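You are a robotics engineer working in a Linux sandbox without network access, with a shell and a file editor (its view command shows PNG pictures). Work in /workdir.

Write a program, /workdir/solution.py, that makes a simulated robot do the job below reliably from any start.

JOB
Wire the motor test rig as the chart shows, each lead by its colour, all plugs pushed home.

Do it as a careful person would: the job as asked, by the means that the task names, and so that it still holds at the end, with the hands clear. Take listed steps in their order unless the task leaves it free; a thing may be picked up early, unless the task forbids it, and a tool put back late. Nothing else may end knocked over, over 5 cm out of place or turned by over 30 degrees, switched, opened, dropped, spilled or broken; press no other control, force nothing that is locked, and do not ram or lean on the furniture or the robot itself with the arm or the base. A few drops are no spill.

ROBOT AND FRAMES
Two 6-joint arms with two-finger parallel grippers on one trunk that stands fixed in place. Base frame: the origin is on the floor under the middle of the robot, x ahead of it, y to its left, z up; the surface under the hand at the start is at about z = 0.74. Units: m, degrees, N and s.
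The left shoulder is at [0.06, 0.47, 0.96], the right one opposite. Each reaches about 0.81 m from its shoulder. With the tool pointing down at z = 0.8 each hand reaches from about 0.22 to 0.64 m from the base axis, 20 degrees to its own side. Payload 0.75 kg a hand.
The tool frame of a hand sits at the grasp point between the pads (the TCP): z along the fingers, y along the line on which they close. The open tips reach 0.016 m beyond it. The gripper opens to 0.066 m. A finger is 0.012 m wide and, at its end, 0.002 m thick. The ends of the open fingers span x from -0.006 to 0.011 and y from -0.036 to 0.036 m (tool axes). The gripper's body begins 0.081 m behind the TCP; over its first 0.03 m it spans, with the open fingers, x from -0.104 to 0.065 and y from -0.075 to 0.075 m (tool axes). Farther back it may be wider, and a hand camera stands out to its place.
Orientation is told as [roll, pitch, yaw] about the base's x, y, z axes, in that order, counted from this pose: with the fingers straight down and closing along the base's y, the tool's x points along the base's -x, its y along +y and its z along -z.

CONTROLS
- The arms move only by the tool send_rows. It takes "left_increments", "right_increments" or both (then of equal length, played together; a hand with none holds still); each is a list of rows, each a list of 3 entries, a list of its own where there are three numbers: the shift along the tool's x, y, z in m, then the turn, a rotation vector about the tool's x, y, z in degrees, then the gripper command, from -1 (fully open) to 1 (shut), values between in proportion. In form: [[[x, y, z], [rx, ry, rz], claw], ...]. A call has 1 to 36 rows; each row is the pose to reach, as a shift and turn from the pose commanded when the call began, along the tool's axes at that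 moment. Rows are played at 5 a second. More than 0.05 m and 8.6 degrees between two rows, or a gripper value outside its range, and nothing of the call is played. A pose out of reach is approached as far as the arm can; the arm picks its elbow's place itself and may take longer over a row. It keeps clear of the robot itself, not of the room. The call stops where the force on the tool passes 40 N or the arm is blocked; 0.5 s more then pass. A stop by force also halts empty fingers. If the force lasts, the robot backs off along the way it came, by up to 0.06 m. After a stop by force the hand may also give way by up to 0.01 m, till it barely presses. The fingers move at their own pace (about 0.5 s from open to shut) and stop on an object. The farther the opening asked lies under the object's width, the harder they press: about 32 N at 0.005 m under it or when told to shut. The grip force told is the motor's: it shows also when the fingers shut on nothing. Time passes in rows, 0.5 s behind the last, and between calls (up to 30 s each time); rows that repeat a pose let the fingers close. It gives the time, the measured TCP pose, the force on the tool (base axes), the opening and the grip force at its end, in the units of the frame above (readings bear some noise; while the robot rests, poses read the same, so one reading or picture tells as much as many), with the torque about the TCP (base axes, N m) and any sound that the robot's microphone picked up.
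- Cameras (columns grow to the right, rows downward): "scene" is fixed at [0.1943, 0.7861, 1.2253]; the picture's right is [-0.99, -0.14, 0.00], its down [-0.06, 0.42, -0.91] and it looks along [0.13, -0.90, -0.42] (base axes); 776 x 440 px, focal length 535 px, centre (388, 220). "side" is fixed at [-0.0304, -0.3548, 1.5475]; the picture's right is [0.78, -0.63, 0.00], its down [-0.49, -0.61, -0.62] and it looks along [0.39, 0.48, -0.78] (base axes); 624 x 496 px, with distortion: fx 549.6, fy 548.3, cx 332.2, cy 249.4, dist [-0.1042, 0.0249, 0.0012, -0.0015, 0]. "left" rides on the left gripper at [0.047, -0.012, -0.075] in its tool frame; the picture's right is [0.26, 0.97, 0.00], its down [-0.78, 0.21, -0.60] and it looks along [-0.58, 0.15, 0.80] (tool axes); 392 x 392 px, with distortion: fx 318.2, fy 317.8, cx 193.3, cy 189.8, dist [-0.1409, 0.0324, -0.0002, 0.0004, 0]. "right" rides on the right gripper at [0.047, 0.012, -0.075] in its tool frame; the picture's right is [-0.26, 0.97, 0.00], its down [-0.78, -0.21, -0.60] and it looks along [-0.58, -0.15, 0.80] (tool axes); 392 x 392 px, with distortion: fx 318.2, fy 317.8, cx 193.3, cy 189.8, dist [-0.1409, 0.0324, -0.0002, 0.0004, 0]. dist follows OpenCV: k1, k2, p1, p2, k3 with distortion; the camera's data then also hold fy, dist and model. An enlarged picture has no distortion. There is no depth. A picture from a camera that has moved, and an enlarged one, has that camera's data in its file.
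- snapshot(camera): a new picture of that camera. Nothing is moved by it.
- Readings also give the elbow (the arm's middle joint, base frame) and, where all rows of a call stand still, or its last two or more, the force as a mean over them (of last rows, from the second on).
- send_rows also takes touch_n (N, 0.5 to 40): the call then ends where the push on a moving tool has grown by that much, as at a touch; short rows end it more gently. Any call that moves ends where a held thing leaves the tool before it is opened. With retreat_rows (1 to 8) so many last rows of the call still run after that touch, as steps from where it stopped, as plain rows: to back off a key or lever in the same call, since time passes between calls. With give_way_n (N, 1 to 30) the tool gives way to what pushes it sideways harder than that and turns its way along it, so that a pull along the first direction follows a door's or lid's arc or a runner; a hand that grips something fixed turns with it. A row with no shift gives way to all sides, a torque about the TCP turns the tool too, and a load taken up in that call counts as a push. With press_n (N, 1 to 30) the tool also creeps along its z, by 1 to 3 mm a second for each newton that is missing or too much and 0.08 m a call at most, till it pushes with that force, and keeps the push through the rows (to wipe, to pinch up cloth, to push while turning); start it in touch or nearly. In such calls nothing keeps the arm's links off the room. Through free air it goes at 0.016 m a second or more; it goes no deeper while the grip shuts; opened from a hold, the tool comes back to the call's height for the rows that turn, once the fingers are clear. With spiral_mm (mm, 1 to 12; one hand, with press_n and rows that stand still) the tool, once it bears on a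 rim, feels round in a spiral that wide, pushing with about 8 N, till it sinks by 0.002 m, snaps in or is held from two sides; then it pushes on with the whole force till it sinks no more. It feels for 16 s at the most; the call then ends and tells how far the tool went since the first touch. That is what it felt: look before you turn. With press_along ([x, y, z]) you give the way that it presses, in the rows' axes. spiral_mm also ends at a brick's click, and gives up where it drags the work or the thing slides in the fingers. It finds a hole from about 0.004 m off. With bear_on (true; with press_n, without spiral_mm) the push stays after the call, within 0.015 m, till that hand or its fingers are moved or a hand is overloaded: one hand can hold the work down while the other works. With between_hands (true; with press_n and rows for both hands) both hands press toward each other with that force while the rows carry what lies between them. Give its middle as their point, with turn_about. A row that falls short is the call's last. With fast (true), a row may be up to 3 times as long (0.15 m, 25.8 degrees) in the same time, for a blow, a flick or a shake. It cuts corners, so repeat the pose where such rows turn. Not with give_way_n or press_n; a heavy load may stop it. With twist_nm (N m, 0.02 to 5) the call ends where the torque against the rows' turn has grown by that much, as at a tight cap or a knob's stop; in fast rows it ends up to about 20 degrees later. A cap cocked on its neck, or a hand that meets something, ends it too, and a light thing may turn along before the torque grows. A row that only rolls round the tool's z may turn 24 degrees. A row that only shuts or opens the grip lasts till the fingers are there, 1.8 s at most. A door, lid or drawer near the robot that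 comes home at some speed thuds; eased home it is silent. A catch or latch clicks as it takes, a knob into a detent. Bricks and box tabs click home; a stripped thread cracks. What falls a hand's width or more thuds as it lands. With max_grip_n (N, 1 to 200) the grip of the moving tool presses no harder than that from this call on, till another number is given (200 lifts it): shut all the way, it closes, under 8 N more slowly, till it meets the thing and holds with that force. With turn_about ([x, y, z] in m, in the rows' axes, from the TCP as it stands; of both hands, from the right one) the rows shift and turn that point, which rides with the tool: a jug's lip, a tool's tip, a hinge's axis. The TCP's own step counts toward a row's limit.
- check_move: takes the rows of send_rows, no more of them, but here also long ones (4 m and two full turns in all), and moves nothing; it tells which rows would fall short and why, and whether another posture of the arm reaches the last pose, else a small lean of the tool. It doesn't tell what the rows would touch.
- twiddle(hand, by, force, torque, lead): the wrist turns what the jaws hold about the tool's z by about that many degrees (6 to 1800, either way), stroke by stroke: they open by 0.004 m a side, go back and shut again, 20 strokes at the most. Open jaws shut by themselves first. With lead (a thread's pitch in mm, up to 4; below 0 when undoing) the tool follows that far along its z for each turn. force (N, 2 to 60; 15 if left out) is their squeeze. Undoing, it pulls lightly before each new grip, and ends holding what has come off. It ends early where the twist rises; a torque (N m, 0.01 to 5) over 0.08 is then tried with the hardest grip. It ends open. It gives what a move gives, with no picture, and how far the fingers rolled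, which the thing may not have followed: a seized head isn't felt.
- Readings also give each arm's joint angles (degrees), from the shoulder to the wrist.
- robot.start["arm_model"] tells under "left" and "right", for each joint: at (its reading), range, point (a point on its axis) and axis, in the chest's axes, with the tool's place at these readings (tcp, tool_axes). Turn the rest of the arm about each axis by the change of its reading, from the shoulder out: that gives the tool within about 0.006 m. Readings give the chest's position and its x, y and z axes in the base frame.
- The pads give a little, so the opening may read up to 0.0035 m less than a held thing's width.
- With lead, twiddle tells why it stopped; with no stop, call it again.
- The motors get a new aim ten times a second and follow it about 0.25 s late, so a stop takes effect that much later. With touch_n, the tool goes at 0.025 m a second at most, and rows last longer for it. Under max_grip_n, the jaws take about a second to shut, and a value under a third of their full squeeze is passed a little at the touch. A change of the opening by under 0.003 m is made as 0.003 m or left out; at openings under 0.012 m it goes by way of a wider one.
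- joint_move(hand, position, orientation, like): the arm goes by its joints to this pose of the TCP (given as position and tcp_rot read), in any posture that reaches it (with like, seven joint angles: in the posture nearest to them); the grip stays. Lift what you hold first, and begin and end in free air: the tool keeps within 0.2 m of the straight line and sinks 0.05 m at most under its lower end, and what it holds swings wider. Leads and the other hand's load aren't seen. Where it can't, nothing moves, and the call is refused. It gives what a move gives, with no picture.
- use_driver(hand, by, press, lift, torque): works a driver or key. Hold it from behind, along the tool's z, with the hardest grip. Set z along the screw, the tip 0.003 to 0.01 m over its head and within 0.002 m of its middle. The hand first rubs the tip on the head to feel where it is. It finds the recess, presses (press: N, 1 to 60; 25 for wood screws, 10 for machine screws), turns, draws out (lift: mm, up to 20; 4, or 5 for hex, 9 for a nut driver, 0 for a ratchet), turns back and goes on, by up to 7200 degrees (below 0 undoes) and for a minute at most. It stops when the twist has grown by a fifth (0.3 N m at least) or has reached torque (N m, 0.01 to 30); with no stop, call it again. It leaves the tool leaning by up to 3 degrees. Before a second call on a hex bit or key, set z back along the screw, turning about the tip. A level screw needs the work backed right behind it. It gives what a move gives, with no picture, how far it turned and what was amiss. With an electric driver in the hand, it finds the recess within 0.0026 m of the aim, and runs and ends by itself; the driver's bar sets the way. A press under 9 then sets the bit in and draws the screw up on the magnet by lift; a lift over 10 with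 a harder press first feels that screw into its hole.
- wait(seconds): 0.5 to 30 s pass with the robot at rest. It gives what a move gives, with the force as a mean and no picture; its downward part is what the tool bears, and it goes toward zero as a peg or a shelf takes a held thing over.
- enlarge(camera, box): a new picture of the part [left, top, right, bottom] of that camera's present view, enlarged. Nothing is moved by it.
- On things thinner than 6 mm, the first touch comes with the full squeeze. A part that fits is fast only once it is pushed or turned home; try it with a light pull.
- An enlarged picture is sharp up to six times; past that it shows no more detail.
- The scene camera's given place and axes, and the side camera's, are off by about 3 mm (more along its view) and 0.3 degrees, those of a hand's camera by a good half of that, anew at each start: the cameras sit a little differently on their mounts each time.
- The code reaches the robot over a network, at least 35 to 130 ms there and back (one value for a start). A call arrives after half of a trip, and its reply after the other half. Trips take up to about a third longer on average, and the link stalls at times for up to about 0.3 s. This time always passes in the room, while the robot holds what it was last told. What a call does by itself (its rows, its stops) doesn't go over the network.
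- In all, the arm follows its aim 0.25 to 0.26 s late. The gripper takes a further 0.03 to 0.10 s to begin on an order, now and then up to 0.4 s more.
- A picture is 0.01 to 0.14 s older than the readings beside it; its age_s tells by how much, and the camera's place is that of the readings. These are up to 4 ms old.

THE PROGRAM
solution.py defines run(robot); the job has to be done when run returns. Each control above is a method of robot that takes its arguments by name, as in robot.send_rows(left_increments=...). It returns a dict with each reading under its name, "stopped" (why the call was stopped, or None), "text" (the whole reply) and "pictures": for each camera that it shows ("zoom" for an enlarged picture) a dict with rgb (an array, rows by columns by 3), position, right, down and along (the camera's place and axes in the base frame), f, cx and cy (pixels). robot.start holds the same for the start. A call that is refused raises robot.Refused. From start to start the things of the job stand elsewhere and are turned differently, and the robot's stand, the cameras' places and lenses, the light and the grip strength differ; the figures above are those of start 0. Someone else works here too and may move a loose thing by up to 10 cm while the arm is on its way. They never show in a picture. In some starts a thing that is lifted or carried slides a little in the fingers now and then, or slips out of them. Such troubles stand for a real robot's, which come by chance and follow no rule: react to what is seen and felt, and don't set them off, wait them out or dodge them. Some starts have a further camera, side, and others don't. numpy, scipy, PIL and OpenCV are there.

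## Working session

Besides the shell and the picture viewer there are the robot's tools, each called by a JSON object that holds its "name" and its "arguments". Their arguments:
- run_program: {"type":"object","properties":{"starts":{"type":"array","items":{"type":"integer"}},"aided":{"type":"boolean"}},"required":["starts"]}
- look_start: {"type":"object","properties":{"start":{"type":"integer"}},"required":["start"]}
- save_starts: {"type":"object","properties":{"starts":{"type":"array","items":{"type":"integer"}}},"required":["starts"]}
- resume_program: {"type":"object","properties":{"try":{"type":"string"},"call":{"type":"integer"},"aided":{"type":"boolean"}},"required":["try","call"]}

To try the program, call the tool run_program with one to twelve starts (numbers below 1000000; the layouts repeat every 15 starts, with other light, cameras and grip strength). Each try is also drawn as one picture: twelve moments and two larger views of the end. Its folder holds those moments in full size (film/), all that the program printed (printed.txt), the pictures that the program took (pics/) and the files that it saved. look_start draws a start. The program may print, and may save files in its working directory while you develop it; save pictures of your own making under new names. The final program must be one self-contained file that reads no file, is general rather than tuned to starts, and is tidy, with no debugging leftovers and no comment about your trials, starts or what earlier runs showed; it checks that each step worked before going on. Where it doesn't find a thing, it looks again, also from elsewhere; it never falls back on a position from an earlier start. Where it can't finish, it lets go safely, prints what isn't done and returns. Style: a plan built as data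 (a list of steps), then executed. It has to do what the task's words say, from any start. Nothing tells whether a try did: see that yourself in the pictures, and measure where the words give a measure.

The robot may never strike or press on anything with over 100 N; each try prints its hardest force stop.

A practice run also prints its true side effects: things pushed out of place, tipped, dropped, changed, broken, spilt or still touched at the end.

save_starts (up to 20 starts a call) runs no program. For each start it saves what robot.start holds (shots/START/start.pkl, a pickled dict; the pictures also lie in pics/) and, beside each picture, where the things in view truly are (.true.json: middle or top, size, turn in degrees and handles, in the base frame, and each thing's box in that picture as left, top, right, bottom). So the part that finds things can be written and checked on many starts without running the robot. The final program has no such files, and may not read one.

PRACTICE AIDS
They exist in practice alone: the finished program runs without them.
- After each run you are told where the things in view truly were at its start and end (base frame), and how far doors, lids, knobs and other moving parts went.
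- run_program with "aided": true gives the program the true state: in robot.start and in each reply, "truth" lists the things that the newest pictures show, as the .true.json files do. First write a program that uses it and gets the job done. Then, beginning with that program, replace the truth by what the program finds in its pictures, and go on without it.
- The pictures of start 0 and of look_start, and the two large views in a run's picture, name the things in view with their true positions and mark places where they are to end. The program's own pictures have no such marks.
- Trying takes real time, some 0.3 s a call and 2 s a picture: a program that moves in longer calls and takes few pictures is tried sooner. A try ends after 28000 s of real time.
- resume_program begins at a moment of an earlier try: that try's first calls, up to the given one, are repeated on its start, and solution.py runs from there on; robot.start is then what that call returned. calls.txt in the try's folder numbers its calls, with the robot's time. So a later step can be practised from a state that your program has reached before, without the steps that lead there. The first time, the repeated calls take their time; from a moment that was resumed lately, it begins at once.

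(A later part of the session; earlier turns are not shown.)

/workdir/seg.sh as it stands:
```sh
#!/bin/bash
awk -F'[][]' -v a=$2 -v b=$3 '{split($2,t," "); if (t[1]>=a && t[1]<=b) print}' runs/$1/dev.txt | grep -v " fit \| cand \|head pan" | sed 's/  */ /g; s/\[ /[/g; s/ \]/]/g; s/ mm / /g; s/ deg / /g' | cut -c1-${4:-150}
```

{"name": "run_program", "arguments": {"starts": [157,141,144,145,147,149]}}

```text
start 157: the program ran to its end; ended at 776 s after 464 calls; force stops 1, the hardest at 50 N; side effects: none; picture: runs/029_start157/film.png
truly, at the start (base frame, m): black test lead middle [0.327, 0.051, 0.743]; black banana plug middle [0.411, 0.104, 0.746], turned -74.0 degrees; black banana plug middle [0.425, 0.052, 0.746], turned -73.0 degrees; red test lead middle [0.319, 0.209, 0.743]; red banana plug middle [0.417, 0.223, 0.746], turned -98.0 degrees; red banana plug middle [0.41, 0.171, 0.746], turned -98.0 degrees; yellow test lead middle [0.317, -0.251, 0.743]; yellow banana plug middle [0.402, -0.2, 0.746], turned -75.0 degrees; yellow banana plug middle [0.416, -0.25, 0.746], turned -75.0 degrees; blue test lead middle [0.343, 0.013, 0.744]; blue banana plug middle [0.439, -0.016, 0.746], turned -123.0 degrees; blue banana plug middle [0.409, -0.059, 0.746], turned -120.0 degrees; wiring chart middle [0.705, -0.032, 0.873], turned -92.0 degrees
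truly, at the end (base frame, m): black test lead middle [0.425, 0.113, 0.761]; black banana plug middle [0.5, 0.217, 0.774], turned -89.0 degrees; black banana plug middle [0.5, 0.014, 0.774], turned -90.0 degrees; red test lead middle [0.41, 0.115, 0.759]; red banana plug middle [0.5, 0.173, 0.774], turned -90.0 degrees; red banana plug middle [0.5, 0.056, 0.774], turned -90.0 degrees; yellow test lead middle [0.415, -0.112, 0.758]; yellow banana plug middle [0.5, -0.034, 0.774], turned -90.0 degrees; yellow banana plug middle [0.5, -0.193, 0.774], turned -90.0 degrees; blue test lead middle [0.42, -0.149, 0.765]; blue banana plug middle [0.5, -0.076, 0.774], turned -90.0 degrees; blue banana plug middle [0.5, -0.237, 0.774], turned -90.0 degrees; blue resistor block middle [0.412, -0.498, 0.765], turned -90.0 degrees; capacitor block middle [0.412, -0.55, 0.766], turned -90.0 degrees; transistor block middle [0.482, -0.498, 0.766], turned -90.0 degrees; lamp block middle [0.412, -0.602, 0.768], turned -90.0 degrees
Step connect blue: the fingers closed on nothing.
Step connect blue: the right hand is held up.
Step inspect M 2: the plug in M 2 stood out and was pushed again.

start 141: the program ran to its end; ended at 648 s after 409 calls; force stops 0; side effects: none; picture: runs/029_start141/film.png
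truly, at the start (base frame, m): black test lead middle [0.309, 0.064, 0.743]; black banana plug middle [0.393, 0.115, 0.746], turned -74.0 degrees; black banana plug middle [0.408, 0.065, 0.746], turned -74.0 degrees; red test lead middle [0.255, 0.175, 0.743]; red banana plug middle [0.345, 0.214, 0.746], turned -82.0 degrees; red banana plug middle [0.353, 0.162, 0.746], turned -82.0 degrees; yellow test lead middle [0.246, -0.106, 0.743]; yellow banana plug middle [0.343, -0.126, 0.746], turned -117.0 degrees; yellow banana plug middle [0.32, -0.172, 0.746], turned -117.0 degrees; blue test lead middle [0.311, -0.069, 0.744]; blue banana plug middle [0.387, -0.006, 0.746], turned -66.0 degrees; blue banana plug middle [0.408, -0.053, 0.746], turned -66.0 degrees; wiring chart middle [0.653, 0.001, 0.873], turned -92.0 degrees; blue resistor block middle [0.362, -0.448, 0.765], turned -90.0 degrees; transistor block middle [0.432, -0.448, 0.766], turned -90.0 degrees
truly, at the end (base frame, m): black test lead middle [0.374, 0.165, 0.763]; black banana plug middle [0.45, 0.267, 0.774], turned -90.0 degrees; black banana plug middle [0.45, 0.064, 0.774], turned -90.0 degrees; red test lead middle [0.36, 0.164, 0.758]; red banana plug middle [0.45, 0.223, 0.774], turned -90.0 degrees; red banana plug middle [0.45, 0.106, 0.774], turned -90.0 degrees; yellow test lead middle [0.365, -0.061, 0.759]; yellow banana plug middle [0.45, 0.016, 0.774], turned -90.0 degrees; yellow banana plug middle [0.45, -0.143, 0.774], turned -90.0 degrees; blue test lead middle [0.365, -0.107, 0.758]; blue banana plug middle [0.45, -0.026, 0.774], turned -90.0 degrees; blue banana plug middle [0.45, -0.187, 0.774], turned -90.0 degrees; transistor block middle [0.432, -0.448, 0.766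], turned -90.0 degrees; lamp block middle [0.362, -0.552, 0.768], turned -90.0 degrees; block holder middle [0.397, -0.5, 0.748], turned -90.0 degrees

start 144: the program ran to its end; ended at 828 s after 541 calls; force stops 0; side effects: none; picture: runs/029_start144/film.png
truly, at the start (base frame, m): black test lead middle [0.32, 0.03, 0.743]; black banana plug middle [0.418, 0.026, 0.746], turned -107.0 degrees; black banana plug middle [0.403, -0.024, 0.746], turned -107.0 degrees; red test lead middle [0.34, 0.114, 0.743]; red banana plug middle [0.439, 0.123, 0.746], turned -100.0 degrees; red banana plug middle [0.43, 0.071, 0.746], turned -100.0 degrees; yellow test lead middle [0.293, -0.253, 0.743]; yellow banana plug middle [0.365, -0.184, 0.746], turned -62.0 degrees; yellow banana plug middle [0.39, -0.23, 0.746], turned -62.0 degrees; blue test lead middle [0.326, -0.114, 0.743]; blue banana plug middle [0.414, -0.069, 0.746], turned -78.0 degrees; blue banana plug middle [0.425, -0.12, 0.746], turned -78.0 degrees; wiring chart middle [0.659, -0.066, 0.873], turned -91.0 degrees; blue resistor block middle [0.362, -0.498, 0.765], turned -90.0 degrees
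truly, at the end (base frame, m): black test lead middle [0.373, 0.117, 0.764]; black banana plug middle [0.45, 0.217, 0.774], turned -89.0 degrees; black banana plug middle [0.45, 0.014, 0.774], turned -90.0 degrees; red test lead middle [0.36, 0.118, 0.757]; red banana plug middle [0.45, 0.173, 0.774], turned -90.0 degrees; red banana plug middle [0.45, 0.056, 0.774], turned -91.0 degrees; yellow test lead middle [0.364, -0.12, 0.762]; yellow banana plug middle [0.45, -0.193, 0.774], turned -90.0 degrees; blue test lead middle [0.369, -0.148, 0.76]; blue banana plug middle [0.45, -0.076, 0.774], turned -90.0 degrees; blue resistor block middle [0.362, -0.498, 0.765], turned -90.0 degrees; capacitor block middle [0.362, -0.55, 0.766], turned -90.0 degrees; transistor block middle [0.432, -0.498, 0.766], turned -90.0 degrees; block holder middle [0.397, -0.55, 0.748], turned -90.0 degrees; lamp block middle [0.362, -0.602, 0.768], turned -90.0 degrees; purple resistor block middle [0.432, -0.55, 0.765], turned -90.0 degrees

start 145: the program ran to its end; ended at 837 s after 496 calls; force stops 0; side effects: none; picture: runs/029_start145/film.png
truly, at the start (base frame, m): black test lead middle [0.363, -0.048, 0.743]; black banana plug middle [0.422, 0.03, 0.746], turned -52.0 degrees; black banana plug middle [0.454, -0.011, 0.746], turned -52.0 degrees; red test lead middle [0.311, 0.178, 0.743]; red banana plug middle [0.41, 0.175, 0.746], turned -108.0 degrees; red banana plug middle [0.394, 0.125, 0.746], turned -108.0 degrees; yellow test lead middle [0.387, -0.222, 0.744]; yellow banana plug middle [0.485, -0.241, 0.746], turned -114.0 degrees; yellow banana plug middle [0.464, -0.281, 0.746], turned -114.0 degrees; blue test lead middle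 [0.381, -0.193, 0.745]; blue banana plug middle [0.435, -0.119, 0.746], turned -61.0 degrees; blue banana plug middle [0.486, -0.164, 0.746], turned -62.0 degrees
truly, at the end (base frame, m): black test lead middle [0.424, 0.115, 0.764]; black banana plug middle [0.5, 0.217, 0.774], turned -90.0 degrees; black banana plug middle [0.5, 0.014, 0.774], turned -90.0 degrees; red test lead middle [0.411, 0.105, 0.761]; red banana plug middle [0.5, 0.173, 0.774], turned -90.0 degrees; red banana plug middle [0.5, 0.056, 0.774], turned -90.0 degrees; yellow test lead middle [0.414, -0.113, 0.761]; yellow banana plug middle [0.5, -0.034, 0.774], turned -90.0 degrees; yellow banana plug middle [0.5, -0.193, 0.774], turned -90.0 degrees; blue test lead middle [0.415, -0.157, 0.762]; blue banana plug middle [0.5, -0.076, 0.774], turned -90.0 degrees; blue banana plug middle [0.5, -0.237, 0.774], turned 11.0 degrees; capacitor block middle [0.412, -0.55, 0.766], turned -90.0 degrees; transistor block middle [0.482, -0.498, 0.766], turned -90.0 degrees; lamp block middle [0.412, -0.602, 0.768], turned -90.0 degrees; block holder middle [0.447, -0.55, 0.748], turned -90.0 degrees
Step inspect +12 V: the plug in +12 V stood out and was pushed again.

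start 147: the program ran to its end; ended at 651 s after 419 calls; force stops 0; side effects: none; picture: runs/029_start147/film.png
truly, at the start (base frame, m): black test lead middle [0.297, 0.144, 0.743]; black banana plug middle [0.377, 0.2, 0.746], turned -72.0 degrees; black banana plug middle [0.395, 0.151, 0.746], turned -70.0 degrees; red test lead middle [0.248, 0.226, 0.743]; red banana plug middle [0.319, 0.294, 0.746], turned -61.0 degrees; red banana plug middle [0.344, 0.248, 0.746], turned -61.0 degrees; yellow test lead middle [0.284, -0.079, 0.743]; yellow banana plug middle [0.378, -0.05, 0.746], turned -88.0 degrees; yellow banana plug middle [0.38, -0.102, 0.746], turned -88.0 degrees; blue test lead middle [0.282, 0.125, 0.745]; blue banana plug middle [0.379, 0.086, 0.746], turned -126.0 degrees; blue banana plug middle [0.339, 0.05, 0.746], turned -121.0 degrees; wiring chart middle [0.663, 0.119, 0.873], turned -90.0 degrees; blue resistor block middle [0.362, -0.398, 0.765], turned -90.0 degrees; transistor block middle [0.432, -0.398, 0.766], turned -90.0 degrees
truly, at the end (base frame, m): black test lead middle [0.374, 0.215, 0.763]; black banana plug middle [0.45, 0.317, 0.774], turned -90.0 degrees; black banana plug middle [0.45, 0.114, 0.774], turned -90.0 degrees; red test lead middle [0.36, 0.217, 0.759]; red banana plug middle [0.45, 0.273, 0.774], turned -90.0 degrees; red banana plug middle [0.45, 0.156, 0.774], turned -90.0 degrees; yellow test lead middle [0.367, -0.024, 0.758]; yellow banana plug middle [0.45, 0.066, 0.774], turned -90.0 degrees; yellow banana plug middle [0.45, -0.093, 0.774], turned -90.0 degrees; blue test lead middle [0.367, -0.047, 0.76]; blue banana plug middle [0.45, 0.024, 0.774], turned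 -90.0 degrees; blue banana plug middle [0.45, -0.137, 0.774], turned -90.0 degrees; blue resistor block middle [0.362, -0.398, 0.765], turned -90.0 degrees; capacitor block middle [0.362, -0.45, 0.766], turned -90.0 degrees; lamp block middle [0.362, -0.502, 0.768], turned -90.0 degrees; transistor block middle [0.432, -0.398, 0.766], turned -90.0 degrees
Step inspect 0 V: the plug in 0 V stood out and was pushed again.

start 149: the program ran to its end; ended at 769 s after 458 calls; force stops 0; side effects: none; picture: runs/029_start149/film.png
truly, at the start (base frame, m): black test lead middle [0.312, 0.008, 0.743]; black banana plug middle [0.41, 0.0, 0.746], turned -110.0 degrees; black banana plug middle [0.393, -0.049, 0.746], turned -110.0 degrees; red test lead middle [0.31, 0.118, 0.743]; red banana plug middle [0.409, 0.117, 0.746], turned -106.0 degrees; red banana plug middle [0.394, 0.067, 0.746], turned -106.0 degrees; yellow test lead middle [0.344, -0.313, 0.743]; yellow banana plug middle [0.44, -0.289, 0.746], turned -91.0 degrees; yellow banana plug middle [0.439, -0.341, 0.746], turned -91.0 degrees; blue test lead middle [0.311, -0.149, 0.743]; blue banana plug middle [0.401, -0.109, 0.746], turned -82.0 degrees; blue banana plug middle [0.409, -0.161, 0.746], turned -82.0 degrees; wiring chart middle [0.709, -0.121, 0.873], turned -92.0 degrees; blue resistor block middle [0.412, -0.548, 0.765], turned -90.0 degrees; transistor block middle [0.482, -0.548, 0.766], turned -90.0 degrees; capacitor block middle [0.412, -0.6, 0.766], turned -90.0 degrees
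truly, at the end (base frame, m): black test lead middle [0.424, 0.067, 0.765]; black banana plug middle [0.5, 0.167, 0.774], turned -90.0 degrees; black banana plug middle [0.5, -0.036, 0.774], turned -90.0 degrees; red test lead middle [0.409, 0.065, 0.758]; red banana plug middle [0.5, 0.123, 0.774], turned -90.0 degrees; red banana plug middle [0.5, 0.006, 0.774], turned -91.0 degrees; yellow test lead middle [0.415, -0.162, 0.76]; yellow banana plug middle [0.5, -0.084, 0.774], turned -90.0 degrees; yellow banana plug middle [0.5, -0.243, 0.774], turned -90.0 degrees; blue test lead middle [0.415, -0.207, 0.758]; blue banana plug middle [0.5, -0.126, 0.774], turned -90.0 degrees; blue banana plug middle [0.5, -0.287, 0.774], turned -90.0 degrees; blue resistor block middle [0.412, -0.548, 0.765], turned -90.0 degrees; transistor block middle [0.482, -0.548, 0.766], turned -90.0 degrees; block holder middle [0.447, -0.6, 0.748], turned -90.0 degrees; lamp block middle [0.412, -0.652, 0.768], turned -90.0 degrees
```

```bash
cd /workdir && ls && wc -l lib.py solution.py && grep -n seated runs/029_start144/dev.txt | tail -20
```

```text
an1.py
an2.py
an3.py
an4.py
an5.py
an6.py
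ba.py
ba2.py
base_x.py
biasan.py
blk.py
brief.sh
build.sh
chall.py
chtest.py
col2.py
dettest.py
e2.py
e3.py
e4.py
e5.py
e6.py
e7.py
ease.py
ease2.py
ed.py
ell.py
fing.py
fr.py
geo.py
grid.py
hang.py
kin.py
kin2.py
lagan.py
lay.py
lay2.py
lib.py
missan.py
mont.py
pic.py
pics
pressan.py
probe_an.py
probe_body.py
reltest.py
replay.py
rows.pkl
runs
seat2.py
seat3.py
seatan.py
seg.sh
shots
snapan.py
solution.py
src
start0
survtest.py
t1.py
t10.py
t11.py
t12.py
t2.py
t3.py
t4.py
t5.py
t6.py
t7.py
t8.py
t9.py
topan.py
toprgb.py
tplug.py
tr.py
trow.py
undef.py
v
vis0.py
  1559 lib.py
  1632 solution.py
  3191 total
795:[518   794s]   seated M 2 0.98 [-0.2  0.2 -0. ] mm [ 1.4 -0.4 -0.3] deg blue 
806:[521   798s]   seated M 1 0.99 [-0.5 -0.   0. ] mm [ 0.8 -0.5  0.1] deg yellow 
817:[524   801s]   seated OUT B 0.98 [-0.1  0.1  0. ] mm [ 0.1  0.1 -0.2] deg blue 
828:[527   804s]   seated OUT A 1.00 [-0.5 -0.1  0. ] mm [ 0.5 -0.3  0.3] deg yellow 
839:[530   808s]   seated IN - 0.94 [-0.2  0.1 -0. ] mm [ 2.2 -0.3 -0.2] deg black 
850:[534   817s]   seated IN + 0.93 [-0.5  0.4  0. ] mm [-0.9 -0.7 -1. ] deg red 
861:[537   820s]   seated +12 V 0.98 [0.1 0.2 0.1] mm [-1.2 -0.5 -0.2] deg red 
872:[540   824s]   seated 0 V 0.73 [ 0.3 -0.2  0. ] mm [ 1.5 -0.1  0.2] deg black 
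```

```bash
cd /workdir && cat build.sh && cat brief.sh && ls runs | tail -20 && ./brief.sh runs/029_start157 | head -120
```

```text
#!/bin/bash
cd /workdir
cat src/[a-y]_*.py > lib.py
cat lib.py $1 src/z_dev.py > solution.py
python3 -c "import ast;ast.parse(open('/workdir/solution.py').read())"
#!/bin/bash
# compact story of a run
for r in "$@"; do echo "##### $r"; grep -E "plan|FAILED|STOP|TEXT|-->|relay|Trace|choose|Error" $r/dev.txt | grep -v "heard: snap\|stops so far\|head pan" | sed -e 's/array//g; s/  */ /g; s/\.0\([],]\)/\1/g; s/ along//; s/ tilt//; s/choose //; s/r\[0, 0, 0\] //; s/, \[0, 0\], \[0, 0\]//; s/ *[0-9]*s\]/]/; s/[(),'"'"']//g' | cut -c1-130 | uniq | awk '/-->/{printf " %s %s %s", $(NF-2)=="-->"?$(NF-2):"", $(NF-1), $NF; next} {printf "\n%s", $0} END{print ""}'; done
025_start118
026_start121
026_start122
026_start128
026_start131
027_start127
027_start133
027_start137
027_start143
028_start135
028_start138
028_start139
028_start140
028_start142
029_start141
029_start144
029_start145
029_start147
029_start149
029_start157
##### runs/029_start157

[ 38] plan black red yellow blue
[ 40] [-104.5 112.9] 16 9.6 left 30 -3
[ 40] [-90.4 61.1] 17 5.3 left 30 -3 --> 0 V
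[ 79] [-66.2 57.2] -41 -0.4 left 30 -3 [0 0] [-12 0] --> IN -
[118] [-97.9 233.4] -6 6.8 left 25 -3 [0 0] [0 12]
[118] [-103.5 181.6] -7 -11.8 r[12.6 0 0] left 30 -8 [0 0] [-24 24] --> +12 V
[158] [-105.2 181.5] -8 -21.1 r[21.4 0 0] left 30 -8 [0 0] [-24 24]
[158] drag [-105.2 181.5] -8 6.0 left 10 -39 [0 0] [-24 24]
[175] [-120.6 172.5] -34 -6.5 r[10 0 0] left 20 -3 [0 0] [-12 24] --> IN +
[211] [-111.5 -190.6] 15 5.8 right 25 -3
[211] [ -99.2 -241.5] 15 5.4 right 15 -3 --> OUT A
[246] [-116.7 -188.1] -64 5.9 right 30 -3 --> M 1
[288] [-82.3 3.7] -76 None
[288] [-129.4 -12. ] -69 -11.7 right 10 -3 [0 0] [-12 -12] --> M 2
[336] [-75. 57.6] 83 -58.6 r[14 0 20] right 20 2 [0 -8] [-60 -12]
[336] drag [-75. 57.6] 83 -5.2 right 10 -53 [0 0] [-72 -24]
[344] FAILED connect [blue] the fingers closed on nothing
[346] STOP stopped in row 25 right hand: the force on the tool passed its limit at 50 N the readings are from after the stop; the 
[354] TEXT [heard: thud]
[365] [-197. -221.3] 25 -1.3 right 15 -3 --> OUT B
[374] FAILED connect [blue] the right hand is held up
[380] [-193.4 -222.4] 22 0.4 right 15 -3 --> OUT B
[434] FAILED inspect [M 2] the plug in M 2 stood out and was pushed again
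```

```bash
cd /workdir && ./seg.sh runs/029_start157 330 385 170 | head -120
```

```text
awk: fatal: cannot open file `runs/runs/029_start157/dev.txt' for reading: No such file or directory
```

```bash
cd /workdir && sed -n 1,420p lib.py
```

```text
"""Wire the motor test rig: four leads, eight banana plugs, each pushed home in its socket.

The arms' readings are some millimetres and degrees off, so all is measured by fitting the
outlines of boxes, sockets, plugs and fingers to the hand cameras' pictures.
Units are metres and radians unless a name or comment says otherwise; poses are 4 x 4 matrices.
"""
from collections import deque, namedtuple
from contextlib import suppress
from itertools import combinations, permutations, product

import cv2
import numpy as np
from numpy.linalg import inv, norm
from scipy.spatial import ConvexHull
from scipy.spatial.transform import Rotation

DEG = np.pi / 180

# The rig, left to right. A box's frame lies at the foot of its front, x pointing into the box.
Box = namedtuple("Box", "along_row width rgb")
BOXES = [Box(0.205, 0.11, (150, 152, 145)), Box(0.0, 0.18, (45, 78, 108)), Box(-0.205, 0.11, (45, 110, 68))]
BOX_DEPTH, BOX_HEIGHT, SOCKET_HEIGHT = 0.075, 0.075, 0.034
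SOCKETS = {"0 V": (0, 0.022), "+12 V": (0, -0.022),
           "IN +": (1, 0.066), "IN -": (1, 0.024), "OUT A": (1, -0.024), "OUT B": (1, -0.066),
           "M 1": (2, 0.022), "M 2": (2, -0.022)}
CHART = {"black": ("0 V", "IN -"), "red": ("+12 V", "IN +"),
         "yellow": ("OUT A", "M 1"), "blue": ("OUT B", "M 2")}
COLOUR_FOR = {name: colour for colour, names in CHART.items() for name in names}
TABLE_Z, TABLE_RGB = 0.74, (125, 160, 148)
PLUG_TINTS = {"black": (-0.09, 0.07), "red": (0.7, -0.05), "yellow": (0.1, -0.6), "blue": (-0.45, 0.5)}

# A plug's frame lies in the middle of its body, x pointing along the pin.
PLUG_HALF, PLUG_NOSE, PLUG_TIP, PLUG_TAIL = 0.006, 0.015, 0.031, -0.025
LEAD_LENGTH = 0.31      # from the middle of one plug to that of its twin


class Failed(Exception):
    """A step did not work."""


class Misread(Failed):
    """A plug does not lie as it seemed to from above."""


# ---------------------------------------------------------------- poses and shapes

def ramp(value, low, high):
    return np.clip((value - low) / (high - low), 0, 1)


def frame(position=(0, 0, 0), rotation=np.eye(3)):
    pose = np.eye(4)
    pose[:3, :3], pose[:3, 3] = rotation, position
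    return pose


def twist(*six):
    """The pose of a shift and a rotation vector."""
    return frame(six[:3], Rotation.from_rotvec(six[3:]).as_matrix())


def gap(start, end):
    """Shift and rotation vector from one pose to another, in the axes that both are given in."""
    return np.r_[end[:3, 3] - start[:3, 3], Rotation.from_matrix(end[:3, :3] @ start[:3, :3].T).as_rotvec()]


def nudged(pose, step):
    """The pose that lies at this gap from the given one."""
    return frame(pose[:3, 3] + step[:3], Rotation.from_rotvec(step[3:]).as_matrix() @ pose[:3, :3])


def steps_through(poses, shift, turn):
    """Poses along straight lines from the first through the others, at most so far apart."""
    steps = []
    for start, goal in zip(poses, poses[1:]):
        leg = gap(start, goal)
        count = int(np.ceil(max(norm(leg[:3]) / shift, norm(leg[3:]) / turn, 1)))
        steps += [nudged(start, leg * k / count) for k in range(1, count + 1)]
    return steps


def carried(pose, points):
    return points @ pose[:3, :3].T + pose[:3, 3]


def level(x, y, z, yaw=0.0):
    return twist(x, y, z, 0, 0, yaw)


def yaw_of(pose):
    return np.arctan2(pose[1, 0], pose[0, 0])


def leaning(tilt):
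    """The tool's pose in a level frame, its fingers tilted from straight down towards that frame's x."""
    return twist(0, 0, 0, 0, np.pi - tilt, 0)


class Shape:
    """A convex solid or flat figure, given by points on it."""

    def __init__(self, points):
        self.points = np.array(points, float)
        self.planes = None
        if np.ptp(self.points, axis=0).min() > 0:
            self.planes = np.unique(ConvexHull(self.points).equations.round(6), axis=0)

    def distance(self, points):
        """About how far outside this solid the nearest of the points lies."""
        return (points @ self.planes[:, :3].T + self.planes[:, 3]).max(1).min()

    def blocks(self, eye, points, margin):
        """Which of the points this solid, grown by the margin, hides from the eye."""
        height = self.planes[:, :3] @ eye + self.planes[:, 3] - margin
        rate = (points - eye) @ self.planes[:, :3].T
        reach = -height / np.where(np.abs(rate) < 1e-12, 1e-12, rate)
        return np.where(rate < 0, reach, 0).max(1) < np.minimum(np.where(rate >= 0, reach, 1).min(1), 1)


def lattice(low, high, step):
    """Points that fill a block, or a rectangle or line where it has no thickness."""
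    sides = [np.linspace(a, b, int(np.ceil(abs(b - a) / step)) + 1) for a, b in zip(low, high)]
    return np.stack(np.meshgrid(*sides), -1).reshape(-1, 3)


def rounded_block(low, high, radius):
    round_, up = np.meshgrid(*[np.linspace(0, np.pi / 2, 5)] * 2)
    octant = np.stack([np.cos(round_) * np.cos(up), np.sin(round_) * np.cos(up), np.sin(up)], -1).reshape(-1, 3)
    middle, half = np.add(high, low) / 2, np.subtract(high, low) / 2
    return Shape(np.vstack([middle + np.array([i, j, k]) * (half - radius + radius * octant[:21])
                            for i in (-1, 1) for j in (-1, 1) for k in (-1, 1)]))


def turned(profile, sides=16):
    """The figure of revolution about x through these (x, radius) pairs."""
    angles = np.linspace(0, 2 * np.pi, sides, endpoint=False)
    return Shape([(x, r * np.cos(a), r * np.sin(a)) for x, r in profile for a in angles])


BOX_SHAPES = [rounded_block((0, -b.width / 2, 0), (BOX_DEPTH, b.width / 2, BOX_HEIGHT), 0.003) for b in BOXES]
SOCKET_SHAPES = [turned([(0, 0.009)], 48), turned([(0, 0.0023)], 24)]
PLUG_BODY = rounded_block((-PLUG_NOSE, -PLUG_HALF, -PLUG_HALF), (PLUG_NOSE, PLUG_HALF, PLUG_HALF), 0.002)
PLUG_PIN = turned([(PLUG_NOSE, 0.002)] + [(PLUG_TIP - 0.002 + 0.002 * np.sin(a), 0.002 * np.cos(a))
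                                          for a in np.linspace(0, 1.5, 5)])
PLUG_SLEEVE = turned([(-PLUG_NOSE, 0.0041), (PLUG_TAIL, 0.0026)])
PLUG_CORD = turned([(PLUG_TAIL, 0.003), (PLUG_TAIL - 0.02, 0.004)], 8)
PLUG_SHAPES = [PLUG_BODY, PLUG_PIN, PLUG_SLEEVE]
PLUG_CORE = lattice((-0.013, -0.004, -0.004), (0.013, 0.004, 0.004), 0.002)

# What a hand must not touch: a box's front, the fittings on its top, a plug, the stiff start of its cord.
BOX_SKINS = [np.vstack([lattice((0, -b.width / 2, 0), (0, b.width / 2, BOX_HEIGHT), 0.006),
                        lattice((0.015, -b.width / 2, 0.075), (BOX_DEPTH, b.width / 2, 0.105), 0.02)]) for b in BOXES]
PLUG_SKIN = np.vstack([lattice((-PLUG_NOSE, -PLUG_HALF, -PLUG_HALF), (PLUG_NOSE, PLUG_HALF, PLUG_HALF), 0.006),
                       PLUG_SLEEVE.points[::4]])
CORD_SKIN = turned([(PLUG_TAIL - length, 0.002 + 0.2 * length) for length in np.linspace(0, 0.03, 7)], 8).points

# The finger on the tool's +y side and the slide that carries it, measured from its pad.
FINGER = np.array([(0.0081, 0, 0.017), (-0.0018, 0, 0.017), (0.0081, 0.002, 0.017), (-0.0018, 0.002, 0.017),
                   (0.0209, 0.0066, -0.05), (-0.0259, 0.0066, -0.05), (0.0209, 0.033, -0.05), (-0.0259, 0.033, -0.05)])
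SLIDE = np.array([(x, y, z) for y in (0.0095, 0.04)
                  for x, z in ((0.0305, -0.047), (0.0265, -0.037), (0.0, -0.04), (0.0, -0.062), (0.029, -0.062))])
FINGERS = {side: (Shape(FINGER * (1, side, 1)), Shape(SLIDE * (1, side, 1))) for side in (-1, 1)}
SHUT_FINGERS = [Shape(np.vstack([part, part * (1, -1, 1)])) for part in (FINGER, SLIDE)]
FINGER_TIP = np.array([0.003, 0.0, 0.017])
PALM = Shape(np.vstack([lattice((-0.104, -0.075, -0.2), (0.065, 0.075, -0.081), 1),
                        lattice((0.03, -0.03, -0.068), (0.065, 0.03, -0.068), 1)]))


# ---------------------------------------------------------------- fitting shapes to pictures

def disc(size):
    return cv2.getStructuringElement(cv2.MORPH_ELLIPSE, (size, size))


class View:
    """A picture with its camera."""

    def __init__(self, picture):
        self.rgb = picture["rgb"]
        self.focal = np.array([picture["f"], picture.get("fy", picture["f"])])
        self.centre = np.array([picture["cx"], picture["cy"]])
        self.lens = picture.get("dist", np.zeros(5))
        axes = np.column_stack([picture["right"], picture["down"], picture["along"]])
        self.told = frame(picture["position"], Rotation.from_matrix(axes).as_matrix())
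        self.tones = cv2.GaussianBlur(np.sqrt(self.rgb.astype(np.float32) / 255), (0, 0), 0.8)

    def project(self, points):
        """Pixels of points that are given in the camera's frame."""
        x, y = np.moveaxis(points[..., :2] / np.maximum(points[..., 2:], 1e-3), -1, 0)
        k1, k2, p1, p2 = self.lens[:4]
        r2 = np.minimum(x * x + y * y, 1.5)
        gain = 1 + k1 * r2 + k2 * r2 * r2
        return self.centre + self.focal * np.stack([x * gain + 2 * p1 * x * y + p2 * (r2 + 2 * x * x),
                                                    y * gain + 2 * p2 * x * y + p1 * (r2 + 2 * y * y)], -1)

    def shows(self, pixels, border=2):
        return ((pixels > border) & (pixels < np.array(self.rgb.shape[1::-1]) - 1 - border)).all(-1)

    def sample(self, pixels, image=None):
        return cv2.remap(self.tones if image is None else image, np.clip(pixels, -9, 9999).astype(np.float32),
                         None, cv2.INTER_LINEAR, borderMode=cv2.BORDER_REPLICATE)

    def outline(self, shape, pose, spacing=4):
        """Points along a shape's outline, in its own frame, and the outline's normals in the picture."""
        seen = carried(pose, shape.points)
        if seen[:, 2].min() < 0.005:
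            return np.zeros((0, 3)), np.zeros((0, 2))
        flat = (seen[:, :2] / seen[:, 2:] * self.focal).astype(np.float32)
        first = cv2.convexHull(flat, returnPoints=False)[:, 0]
        second = np.roll(first, -1)
        sides = flat[second] - flat[first]
        lengths = norm(sides, axis=1) + 1e-9
        marks = np.r_[0, np.cumsum(lengths)]
        places = np.linspace(0, marks[-1], int(np.clip(marks[-1] / spacing, 12, 500)), endpoint=False)
        k = np.searchsorted(marks, places, side="right") - 1
        share = (places - marks[k]) / lengths[k]
        share = (share * seen[first[k], 2] / (share * seen[first[k], 2] + (1 - share) * seen[second[k], 2]))[:, None]
        points = shape.points[first[k]] * (1 - share) + shape.points[second[k]] * share
        return points, sides[k, ::-1] * (1, -1) / lengths[k, None]

    def clear_of(self, solids):
        """A mask of the pixels that none of the (shape, pose) solids hides."""
        free = np.ones(self.rgb.shape[:2], np.float32)
        for shape, pose in solids:
            outline = self.project(carried(pose, self.outline(shape, pose)[0]))
            if len(outline):
                cv2.fillPoly(free, [np.round(outline).astype(np.int32)], 0)
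        return cv2.erode(free, disc(9))

    def nearest_edges(self, pixels, normals, span):
        """How far along each normal the likeliest edge lies, and how strong it is."""
        steps = np.arange(-span - 1, span + 1.01, 0.5)
        lines = pixels[:, None] + normals[:, None] * steps[:, None]
        across = (normals[:, ::-1] * (1.2, -1.2))[:, None]
        profile = (self.sample(lines - across) + self.sample(lines) + self.sample(lines + across)) / 3
        slope = norm(profile[:, 2:] - profile[:, :-2], axis=-1)
        before, at, after, steps = slope[:, :-2], slope[:, 1:-1], slope[:, 2:], steps[2:-2]
        merit = np.where((at >= before) & (at >= after), at * np.exp(-(steps / span) ** 2), 0)
        best = np.arange(len(merit)), merit.argmax(1)
        bend = np.minimum(before[best] - 2 * at[best] + after[best], -1e-6)
        return (steps[best[1]] + np.clip(0.25 * (before[best] - after[best]) / bend, -0.5, 0.5),
                np.where(merit[best] > 0, at[best], 0))

    def best_shift(self, pixels, normals, radius):
        """The shift in the picture that lays the most outline on edges running its way."""
        dx, dy = cv2.Sobel(self.tones, -1, 1, 0), cv2.Sobel(self.tones, -1, 0, 1)
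        maps = []
        for angle in np.arange(8) * np.pi / 8:
            along = norm(dx * np.cos(angle) + dy * np.sin(angle), axis=-1)
            athwart = norm(dy * np.cos(angle) - dx * np.sin(angle), axis=-1)
            strength = np.clip(along - 0.7 * athwart, 0, 0.15).astype(np.float32)
            maps.append(np.pad(cv2.GaussianBlur(strength, (0, 0), 1.5 + radius / 25), radius))
        size = 2 * radius + 1
        votes = np.zeros((size, size), np.float32)
        kinds = np.round(np.arctan2(normals[:, 1], normals[:, 0]) / np.pi * 8).astype(int) % 8
        for (u, v), kind in zip(np.round(pixels).astype(int), kinds):
            votes += maps[kind][v:v + size, u:u + size]
        away = np.linspace(-1, 1, size) ** 2
        votes *= 1 - 0.15 * (away + away[:, None])
        return np.array(np.unravel_index(votes.argmax(), votes.shape)[::-1]) - radius


def hidden(points, solids, margin):
    """Which points lie behind any of the (shape, pose) solids, all in the camera's frame."""
    result = np.zeros(len(points), bool)
    for shape, pose in solids:
        back = inv(pose)
        result |= shape.blocks(back[:3, 3], carried(back, points), margin)
    return result


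Fit = namedtuple("Fit", "state covariance support counts")


def fit(view, shapes, poses_of, mean, covariance, screens=(), guess=None):
    """Update a Gaussian belief so that the shapes, at poses_of(state) in the camera's frame, meet the edges seen.

    The screens are (shape, pose) solids that may be in the way. For each shape the result also tells
    how many outline points were in view and how many of them found an edge.
    """
    state, information = mean if guess is None else guess, inv(covariance)
    poses = poses_of(state)
    rates = np.array([[gap(a, b) / 1e-6 for a, b in zip(poses, poses_of(state + 1e-6 * unit))]
                      for unit in np.eye(len(state))])
    result = Fit(mean, covariance, np.zeros(len(shapes)), np.zeros(len(shapes)))
    for span in (None, 9, 6, 4, 3, 3):
        poses = poses_of(state)
        outlines = [view.outline(shape, pose) for shape, pose in zip(shapes, poses)]
        owner = np.concatenate([np.full(len(own), k) for k, (own, _) in enumerate(outlines)])
        points = np.vstack([carried(pose, own) for pose, (own, _) in zip(poses, outlines)])
        normals = np.vstack([own for _, own in outlines])
        keep = view.shows(view.project(points), 4)
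        keep[keep] = ~hidden(points[keep], screens, 0.0008)
        for k, shape in enumerate(shapes):
            if shape.planes is not None:
                others = keep & (owner != k)
                keep[others] = ~hidden(points[others], [(shape, poses[k])], -0.0003)
        if keep.sum() < 12:
            return result
        owner, points, normals = owner[keep], points[keep], normals[keep]
        pixels = view.project(points)
        levers = points - np.array(poses)[owner, :3, 3]
        motion = rates[:, owner, :3] + np.cross(rates[:, owner, 3:], levers)
        slopes = ((view.project(points + 1e-6 * motion) - pixels) * normals).sum(-1).T / 1e-6
        if span is None:
            spread = np.sqrt(np.mean(np.sum(slopes @ covariance * slopes, 1)))
            offsets = normals @ view.best_shift(pixels, normals, int(np.clip(3 * spread, 4, 60)))
            found, scale = np.ones(len(pixels), bool), 1e3
        else:
            offsets, strength = view.nearest_edges(pixels, normals, span)
            found, scale = strength > 0.008, span / 3
        noise = np.maximum(2.0, 0.0005 * view.focal[0] / points[:, 2])
        step = np.zeros(len(state))
        for _ in range(4):
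            weighted = slopes.T * (found / (1 + ((offsets - slopes @ step) / scale) ** 2) ** 2 / noise ** 2)
            total = information + weighted @ slopes
            step = np.linalg.solve(total, weighted @ offsets - (information @ (state - mean) if span else 0))
        state = state + step
    good = found & (np.abs(offsets - slopes @ step) < 1.2)
    return Fit(state, inv(total), np.bincount(owner, good, len(shapes)), np.bincount(owner, None, len(shapes)))


def share_found(result, which=slice(None)):
    return result.support[which].sum() / max(result.counts[which].sum(), 1)


def best_fit(view, shapes, poses_of, mean, covariance, screens, tries):
    """Fit from the mean, and then from other guesses until most of the outline is found."""
    guesses = np.random.default_rng(0).multivariate_normal(mean, covariance, tries - 1)
    best = fit(view, shapes, poses_of, mean, covariance, screens)
    for guess in guesses:
        if share_found(best) > 0.8:
            break
        best = max(best, fit(view, shapes, poses_of, mean, covariance, screens, guess=guess), key=share_found)
    return best


# How far a plug may be from where it is expected, along and about its own axes.
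SCANNED = np.array([0.005, 0.002, 0.001, 2 * DEG, 2 * DEG, 7 * DEG])
LYING = np.array([0.004, 0.004, 0.002, 2 * DEG, 2 * DEG, 5 * DEG])
PROPPED = np.array([0.005, 0.004, 0.006, 15 * DEG, 12 * DEG, 6 * DEG])
HELD = np.array([0.003, 0.0005, 0.002, 1.5 * DEG, 5 * DEG, 2 * DEG])
SEATED = np.array([0.001, 0.0003, 0.0003, 15 * DEG, 1.5 * DEG, 1 * DEG])


def fit_plug(view, guess, spread, screens, tries=1, shapes=PLUG_SHAPES):
    """A plug's pose in the camera's frame, near a guess with this spread, and the share of its outline found."""
    result = best_fit(view, shapes, lambda six: [guess @ twist(*six)] * len(shapes), np.zeros(6),
                      np.diag(np.square(spread)), [*screens, (PLUG_CORD, guess)], tries)
    return guess @ twist(*result.state), share_found(result) * (result.counts.sum() > 30)


def tints(rgb):
    """Colour apart from brightness: the logarithms of red and of blue against green."""
    logs = np.log(np.asarray(rgb, np.float32) + 10)
    return logs[..., (0, 2)] - logs[..., 1:2]


def colour_of(view, plug):
    """The colour of a plug at a pose in the camera's frame, by its darker half, which is free of glare."""
    rgb = view.sample(view.project(carried(plug, PLUG_CORE))[None], view.rgb)[0]
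    darker = tints(rgb[rgb.min(1) <= np.median(rgb.min(1))])
    nearest = np.array(list(PLUG_TINTS))[norm(darker[:, None] - list(PLUG_TINTS.values()), axis=2).argmin(1)]
    return max(PLUG_TINTS, key=lambda colour: np.sum(nearest == colour) * (0.3 if colour == "black" else 1))


def find_row(views):
    """Place (x, y, yaw) of the row of boxes whose colours agree best with the pictures, and that agreement.

    Each view comes with the solids that hide a part of it.
    """
    spots, colours = [], []
    for box in BOXES:
        for y in box.along_row + np.linspace(-0.44, 0.44, 6) * box.width:
            spots += [(0, y, 0.01), (0, y, 0.05), (0, y, 0.068), (0.008, y, BOX_HEIGHT), (0.067, y, BOX_HEIGHT)]
            spots += [(-0.012, y, 0), (-0.03, y, 0)]
            colours += [box.rgb] * 5 + [TABLE_RGB] * 2
    spots, expected = np.array(spots) + (0, 0, TABLE_Z), tints(colours)
    maps = [(view, tints(cv2.GaussianBlur(view.rgb, (0, 0), 2)), view.clear_of(solids)) for view, solids in views]

    def agreement(xs, ys, yaw):
        places = np.stack(np.meshgrid(xs, ys, [0.0]), -1).reshape(-1, 1, 3)
        points = carried(level(0, 0, 0, yaw), spots) + places
        total = np.zeros(len(places))
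        for view, image, free in maps:
            pixels = view.project(carried(inv(view.told), points))
            used = (view.shows(pixels) * view.sample(pixels, free))[..., None]
            count = used.sum(1, keepdims=True) + 1e-6
            seen, model = (used * (a - (used * a).sum(1, keepdims=True) / count)
                           for a in (view.sample(pixels, image), expected))
            total += (seen * model).sum((1, 2)) / np.sqrt(
                ((seen ** 2).sum((1, 2)) + 1) * ((expected - expected.mean(0)) ** 2).sum())
        k = total.argmax()
        return total[k] / len(views), places[k, 0, 0], places[k, 0, 1], yaw

    _, x, y, yaw = max(agreement(np.arange(0.3, 0.62, 0.012), np.arange(-0.35, 0.35, 0.012), yaw)
                       for yaw in np.arange(-24, 25, 3) * DEG)
    near = np.linspace(-0.018, 0.018, 13)
    score, *place = max(agreement(x + near, y + near, yaw + turn) for turn in np.arange(-4, 4.1, 0.5) * DEG)
    return np.array(place), score


# ---------------------------------------------------------------- the arms

JOINTS = [0, 1, 3, 4, 5, 6]                                   # the third listed joint is rigid
PLAY = np.array([0.28, 0.58, 0.38, 0.2, 0.1, 0.25]) * DEG     # how far friction holds each joint behind its aim
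STIFFNESS = np.array([83, 290, 228, 55, 105, 21])             # N m per radian that a joint is held off its aim
WIDEST = 0.066
BASE_FRONT, BASE_TOP = 0.185, 0.875                           # what the hand keeps clear of
HAND_REAR = np.array([(0.065, -0.03, -0.085), (0.065, 0.03, -0.085), (0.03, -0.075, -0.06), (0.03, 0.075, -0.06)])


class Arm:
    """One arm, in terms of its own readings."""

    def __init__(self, robot, name):
        self.robot, self.name = robot, name
        self.side = 1 if name == "left" else -1
        model = robot.start["arm_model"][name]
        self.chest = frame(robot.start["chest position"], np.array(robot.start["chest axes"]).T)
```

```bash
cd /workdir && ./seg.sh 029_start157 330 385 170 | head -120
```

```text
[330 542s] go left [-170. 40. 170.] miss [-1.7 -6.9 3.4] [-0.9 -0.2 0.2] [53. 41. 57. 10. 88. 54.] [-3.5 3.4 -0.5]
[332 545s] go left [-190. 127.6 170.] miss [-1.2 3.6 5.2] [-0.3 -0.6 -0.1] [49. 25. 85. 11. 76. 48.] [1.2 -1.1 -0.3]
[335 552s] go right [-132. -2.4 170.] miss [-1.9 3.9 3.5] [0.8 -0.1 -0.5] [54. 51. 38. 2. 94. 55.] [-3.7 -5.4 -1.2]
[336 552s] choose [-75. 57.6] 83 ('-58.6 r[14.0, 0.0, 20.0] right tilt 20 along 2', [0.0, -8.0], [-60.0, -12.0])
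[336 552s] choose drag [-75. 57.6] 83 ('-5.2 r[0.0, 0.0, 0.0] right tilt 10 along -53', [0.0, 0.0], [-72.0, -24.0])
[337 563s] go right [-82.7 -5.3 77.2] miss [2.8 -0.2 7.5] [0.5 -0.5 0.1] [51. 51. 58. 3. 62. -34.] [-0.3 -0.3 0.3]
[339 566s] go right [-81.4 5. 31.1] miss [-0.9 3.1 4.] [0.5 -0.2 0.1] [51. 57. 55. 3. 59. -34.] [-0.1 0. 1.]
[340 568s] go right [-81.4 5. 31.1] miss [1.8 0.6 4.1] [0.4 -0.3 -0.1] [51. 57. 55. 3. 59. -34.] [0.6 1. 0.8]
[341 568s] go right [-81.4 5. 31.1] miss [2.5 1.2 4.1] [0.5 -0.5 -0.2] [51. 57. 55. 4. 60. -34.] [-1.3 -1.1 -0.8]
[343 571s] go right [-81.4 5. 18.1] miss [0.2 -1.5 0.] [-0.5 0. -0.1] [51. 58. 55. 4. 57. -35.] [0.3 0.9 0.8]
[344 572s] width 0.0
[344 572s] FAILED connect ['blue'] the fingers closed on nothing
[345 574s] go right [-83.1 -5.2 77.] miss [-0. 1.2 7.4] [0.6 -0.4 0.1] [50. 51. 57. 4. 63. -34.] [3.1 3.6 -1.8]
[346 580s] STOP stopped in row 25 (right hand): the force on the tool passed its limit at 50 N (the readings are from after the stop); the commanded pose is now the measu
[346 580s] === connect blue ['OUT B']
[347 584s] go left [-170. 57.6 170.] miss [-1.5 -5.1 3.8] [-1. -0.2 -0.1] [52. 38. 63. 10. 85. 53.] [-2.7 4.2 -1.1]
[349 586s] go left [-170. 40. 170.] miss [-0.6 0.3 0.1] [-0.1 0.1 0.1] [54. 41. 56. 10. 88. 54.] [-1.9 4.7 -1.1]
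[351 588s] go left [-170. 150. 170.] miss [0.2 2.8 5.] [-0.4 -0.5 -0.2] [46. 25. 86. 10. 76. 45.] [2.9 -3.5 -0.2]
[354 594s] TEXT ['heard: thud']
[354 594s] go right [-170. -40. 170.] miss [4. -1.4 3.4] [0.5 -1. -0.8] [55. 38. 63. 6. 85. 54.] [-2.6 -3.7 -0.4]
[356 597s] go right [-240. 40. 170.] miss [1.2 -1.8 -0.8] [0.1 0.2 -0.3] [65. 46. 47. 6. 90. 66.] [-3.4 -4.6 -0.8]
[359 604s] go left [-240. 150. 170.] miss [-0.7 -6.9 1.8] [-0.8 0.1 0.4] [52. 15. 100. 10. 71. 50.] [-2.5 2.9 -0.2]
[362 610s] go right [-240. -40. 170.] miss [-1.3 4.1 1.1] [0.8 0.1 -0.1] [61. 29. 78. 6. 77. 60.] [-1.3 -3.3 -0.2]
[364 613s] go right [-170. -150. 170.] miss [-0.6 -2. 6.4] [0.3 -0.6 0.1] [46. 22. 91. 5. 74. 44.] [1.7 2.1 -0.8]
[365 613s] choose [-197. -221.3] 25 ('-1.3 r[0.0, 0.0, 0.0] right tilt 15 along -3', [0.0, 0.0], [0.0, 0.0])
[365 613s] --> OUT B
[366 620s] go right [-215.1 -229.8 78.4] miss [-1.7 -0.3 -2.6] [-0.4 0.6 0.3] [49. 7. 136. -18. 22. 38.] [0.7 -0.1 1.6]
[368 620s] flat 0.58 propped 1.00 [1.4 -0.8 0.4] [-18.9 -1.1 -2.5] deg
[368 620s] lying 1.00 [1.6 -0.1 0.4] [0.6 -1.3 -2.2] z 6.4 
[370 625s] go right [-199.9 -223.3 33.7] miss [2.7 0.6 1.] [0.3 -0.2 -0.4] [49. 18. 134. -30. 14. 52.] [-2.3 -0.8 1.3]
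[373 626s] lying 0.87 [1.9 -4.1 -0.6] [-0.5 1.3 -2.] z 5.8 
[374 628s] go right [-197.8 -227.2 20.2] miss [0.5 -4.5 -9.7] [-0.5 1.1 -0.1] [49. 19. 133. -31. 14. 55.] [-14.3 -10.4 29.7]
[374 628s] FAILED connect ['blue'] the right hand is held up
[376 632s] go right [-213.7 -228.3 88.2] miss [-3.3 2.6 7.9] [-0.1 -1. 0.3] [49. 8. 135. -20. 23. 44.] [1.2 0.6 -0.6]
[377 633s] go right [-213.7 -228.3 88.2] miss [-0.7 0.2 0.6] [-0.1 0.2 -0.4] [50. 6. 135. -22. 24. 45.] [0.3 1.4 -1.]
[378 636s] === connect blue ['OUT B']
[379 638s] go right [-170. -221.3 170.] miss [-1.4 2. -3.6] [0.1 0.5 0.2] [38. 12. 104. 3. 70. 37.] [-2.1 -1.5 0.1]
[380 638s] choose [-193.4 -222.4] 22 ('0.4 r[0.0, 0.0, 0.0] right tilt 15 along -3', [0.0, 0.0], [0.0, 0.0])
[380 638s] --> OUT B
[381 645s] go right [-212. -229.9 78.4] miss [-1.8 0.9 0.3] [0.4 -0. 0.3] [49. 8. 134. -19. 24. 42.] [0.6 0.2 1.5]
[383 645s] flat 0.54 propped 0.99 [0.3 -1.8 0.6] [-21.6 -0.6 -3.9] deg
[383 645s] lying 0.99 [1. -1.5 0.6] [0.4 -1.2 -3.7] z 6.6 
[385 650s] go right [-197. -225.4 34.] miss [4.6 0.9 1.6] [0.1 -0.3 -0.5] [49. 18. 134. -32. 15. 58.] [-1. -1.5 0.3]
```

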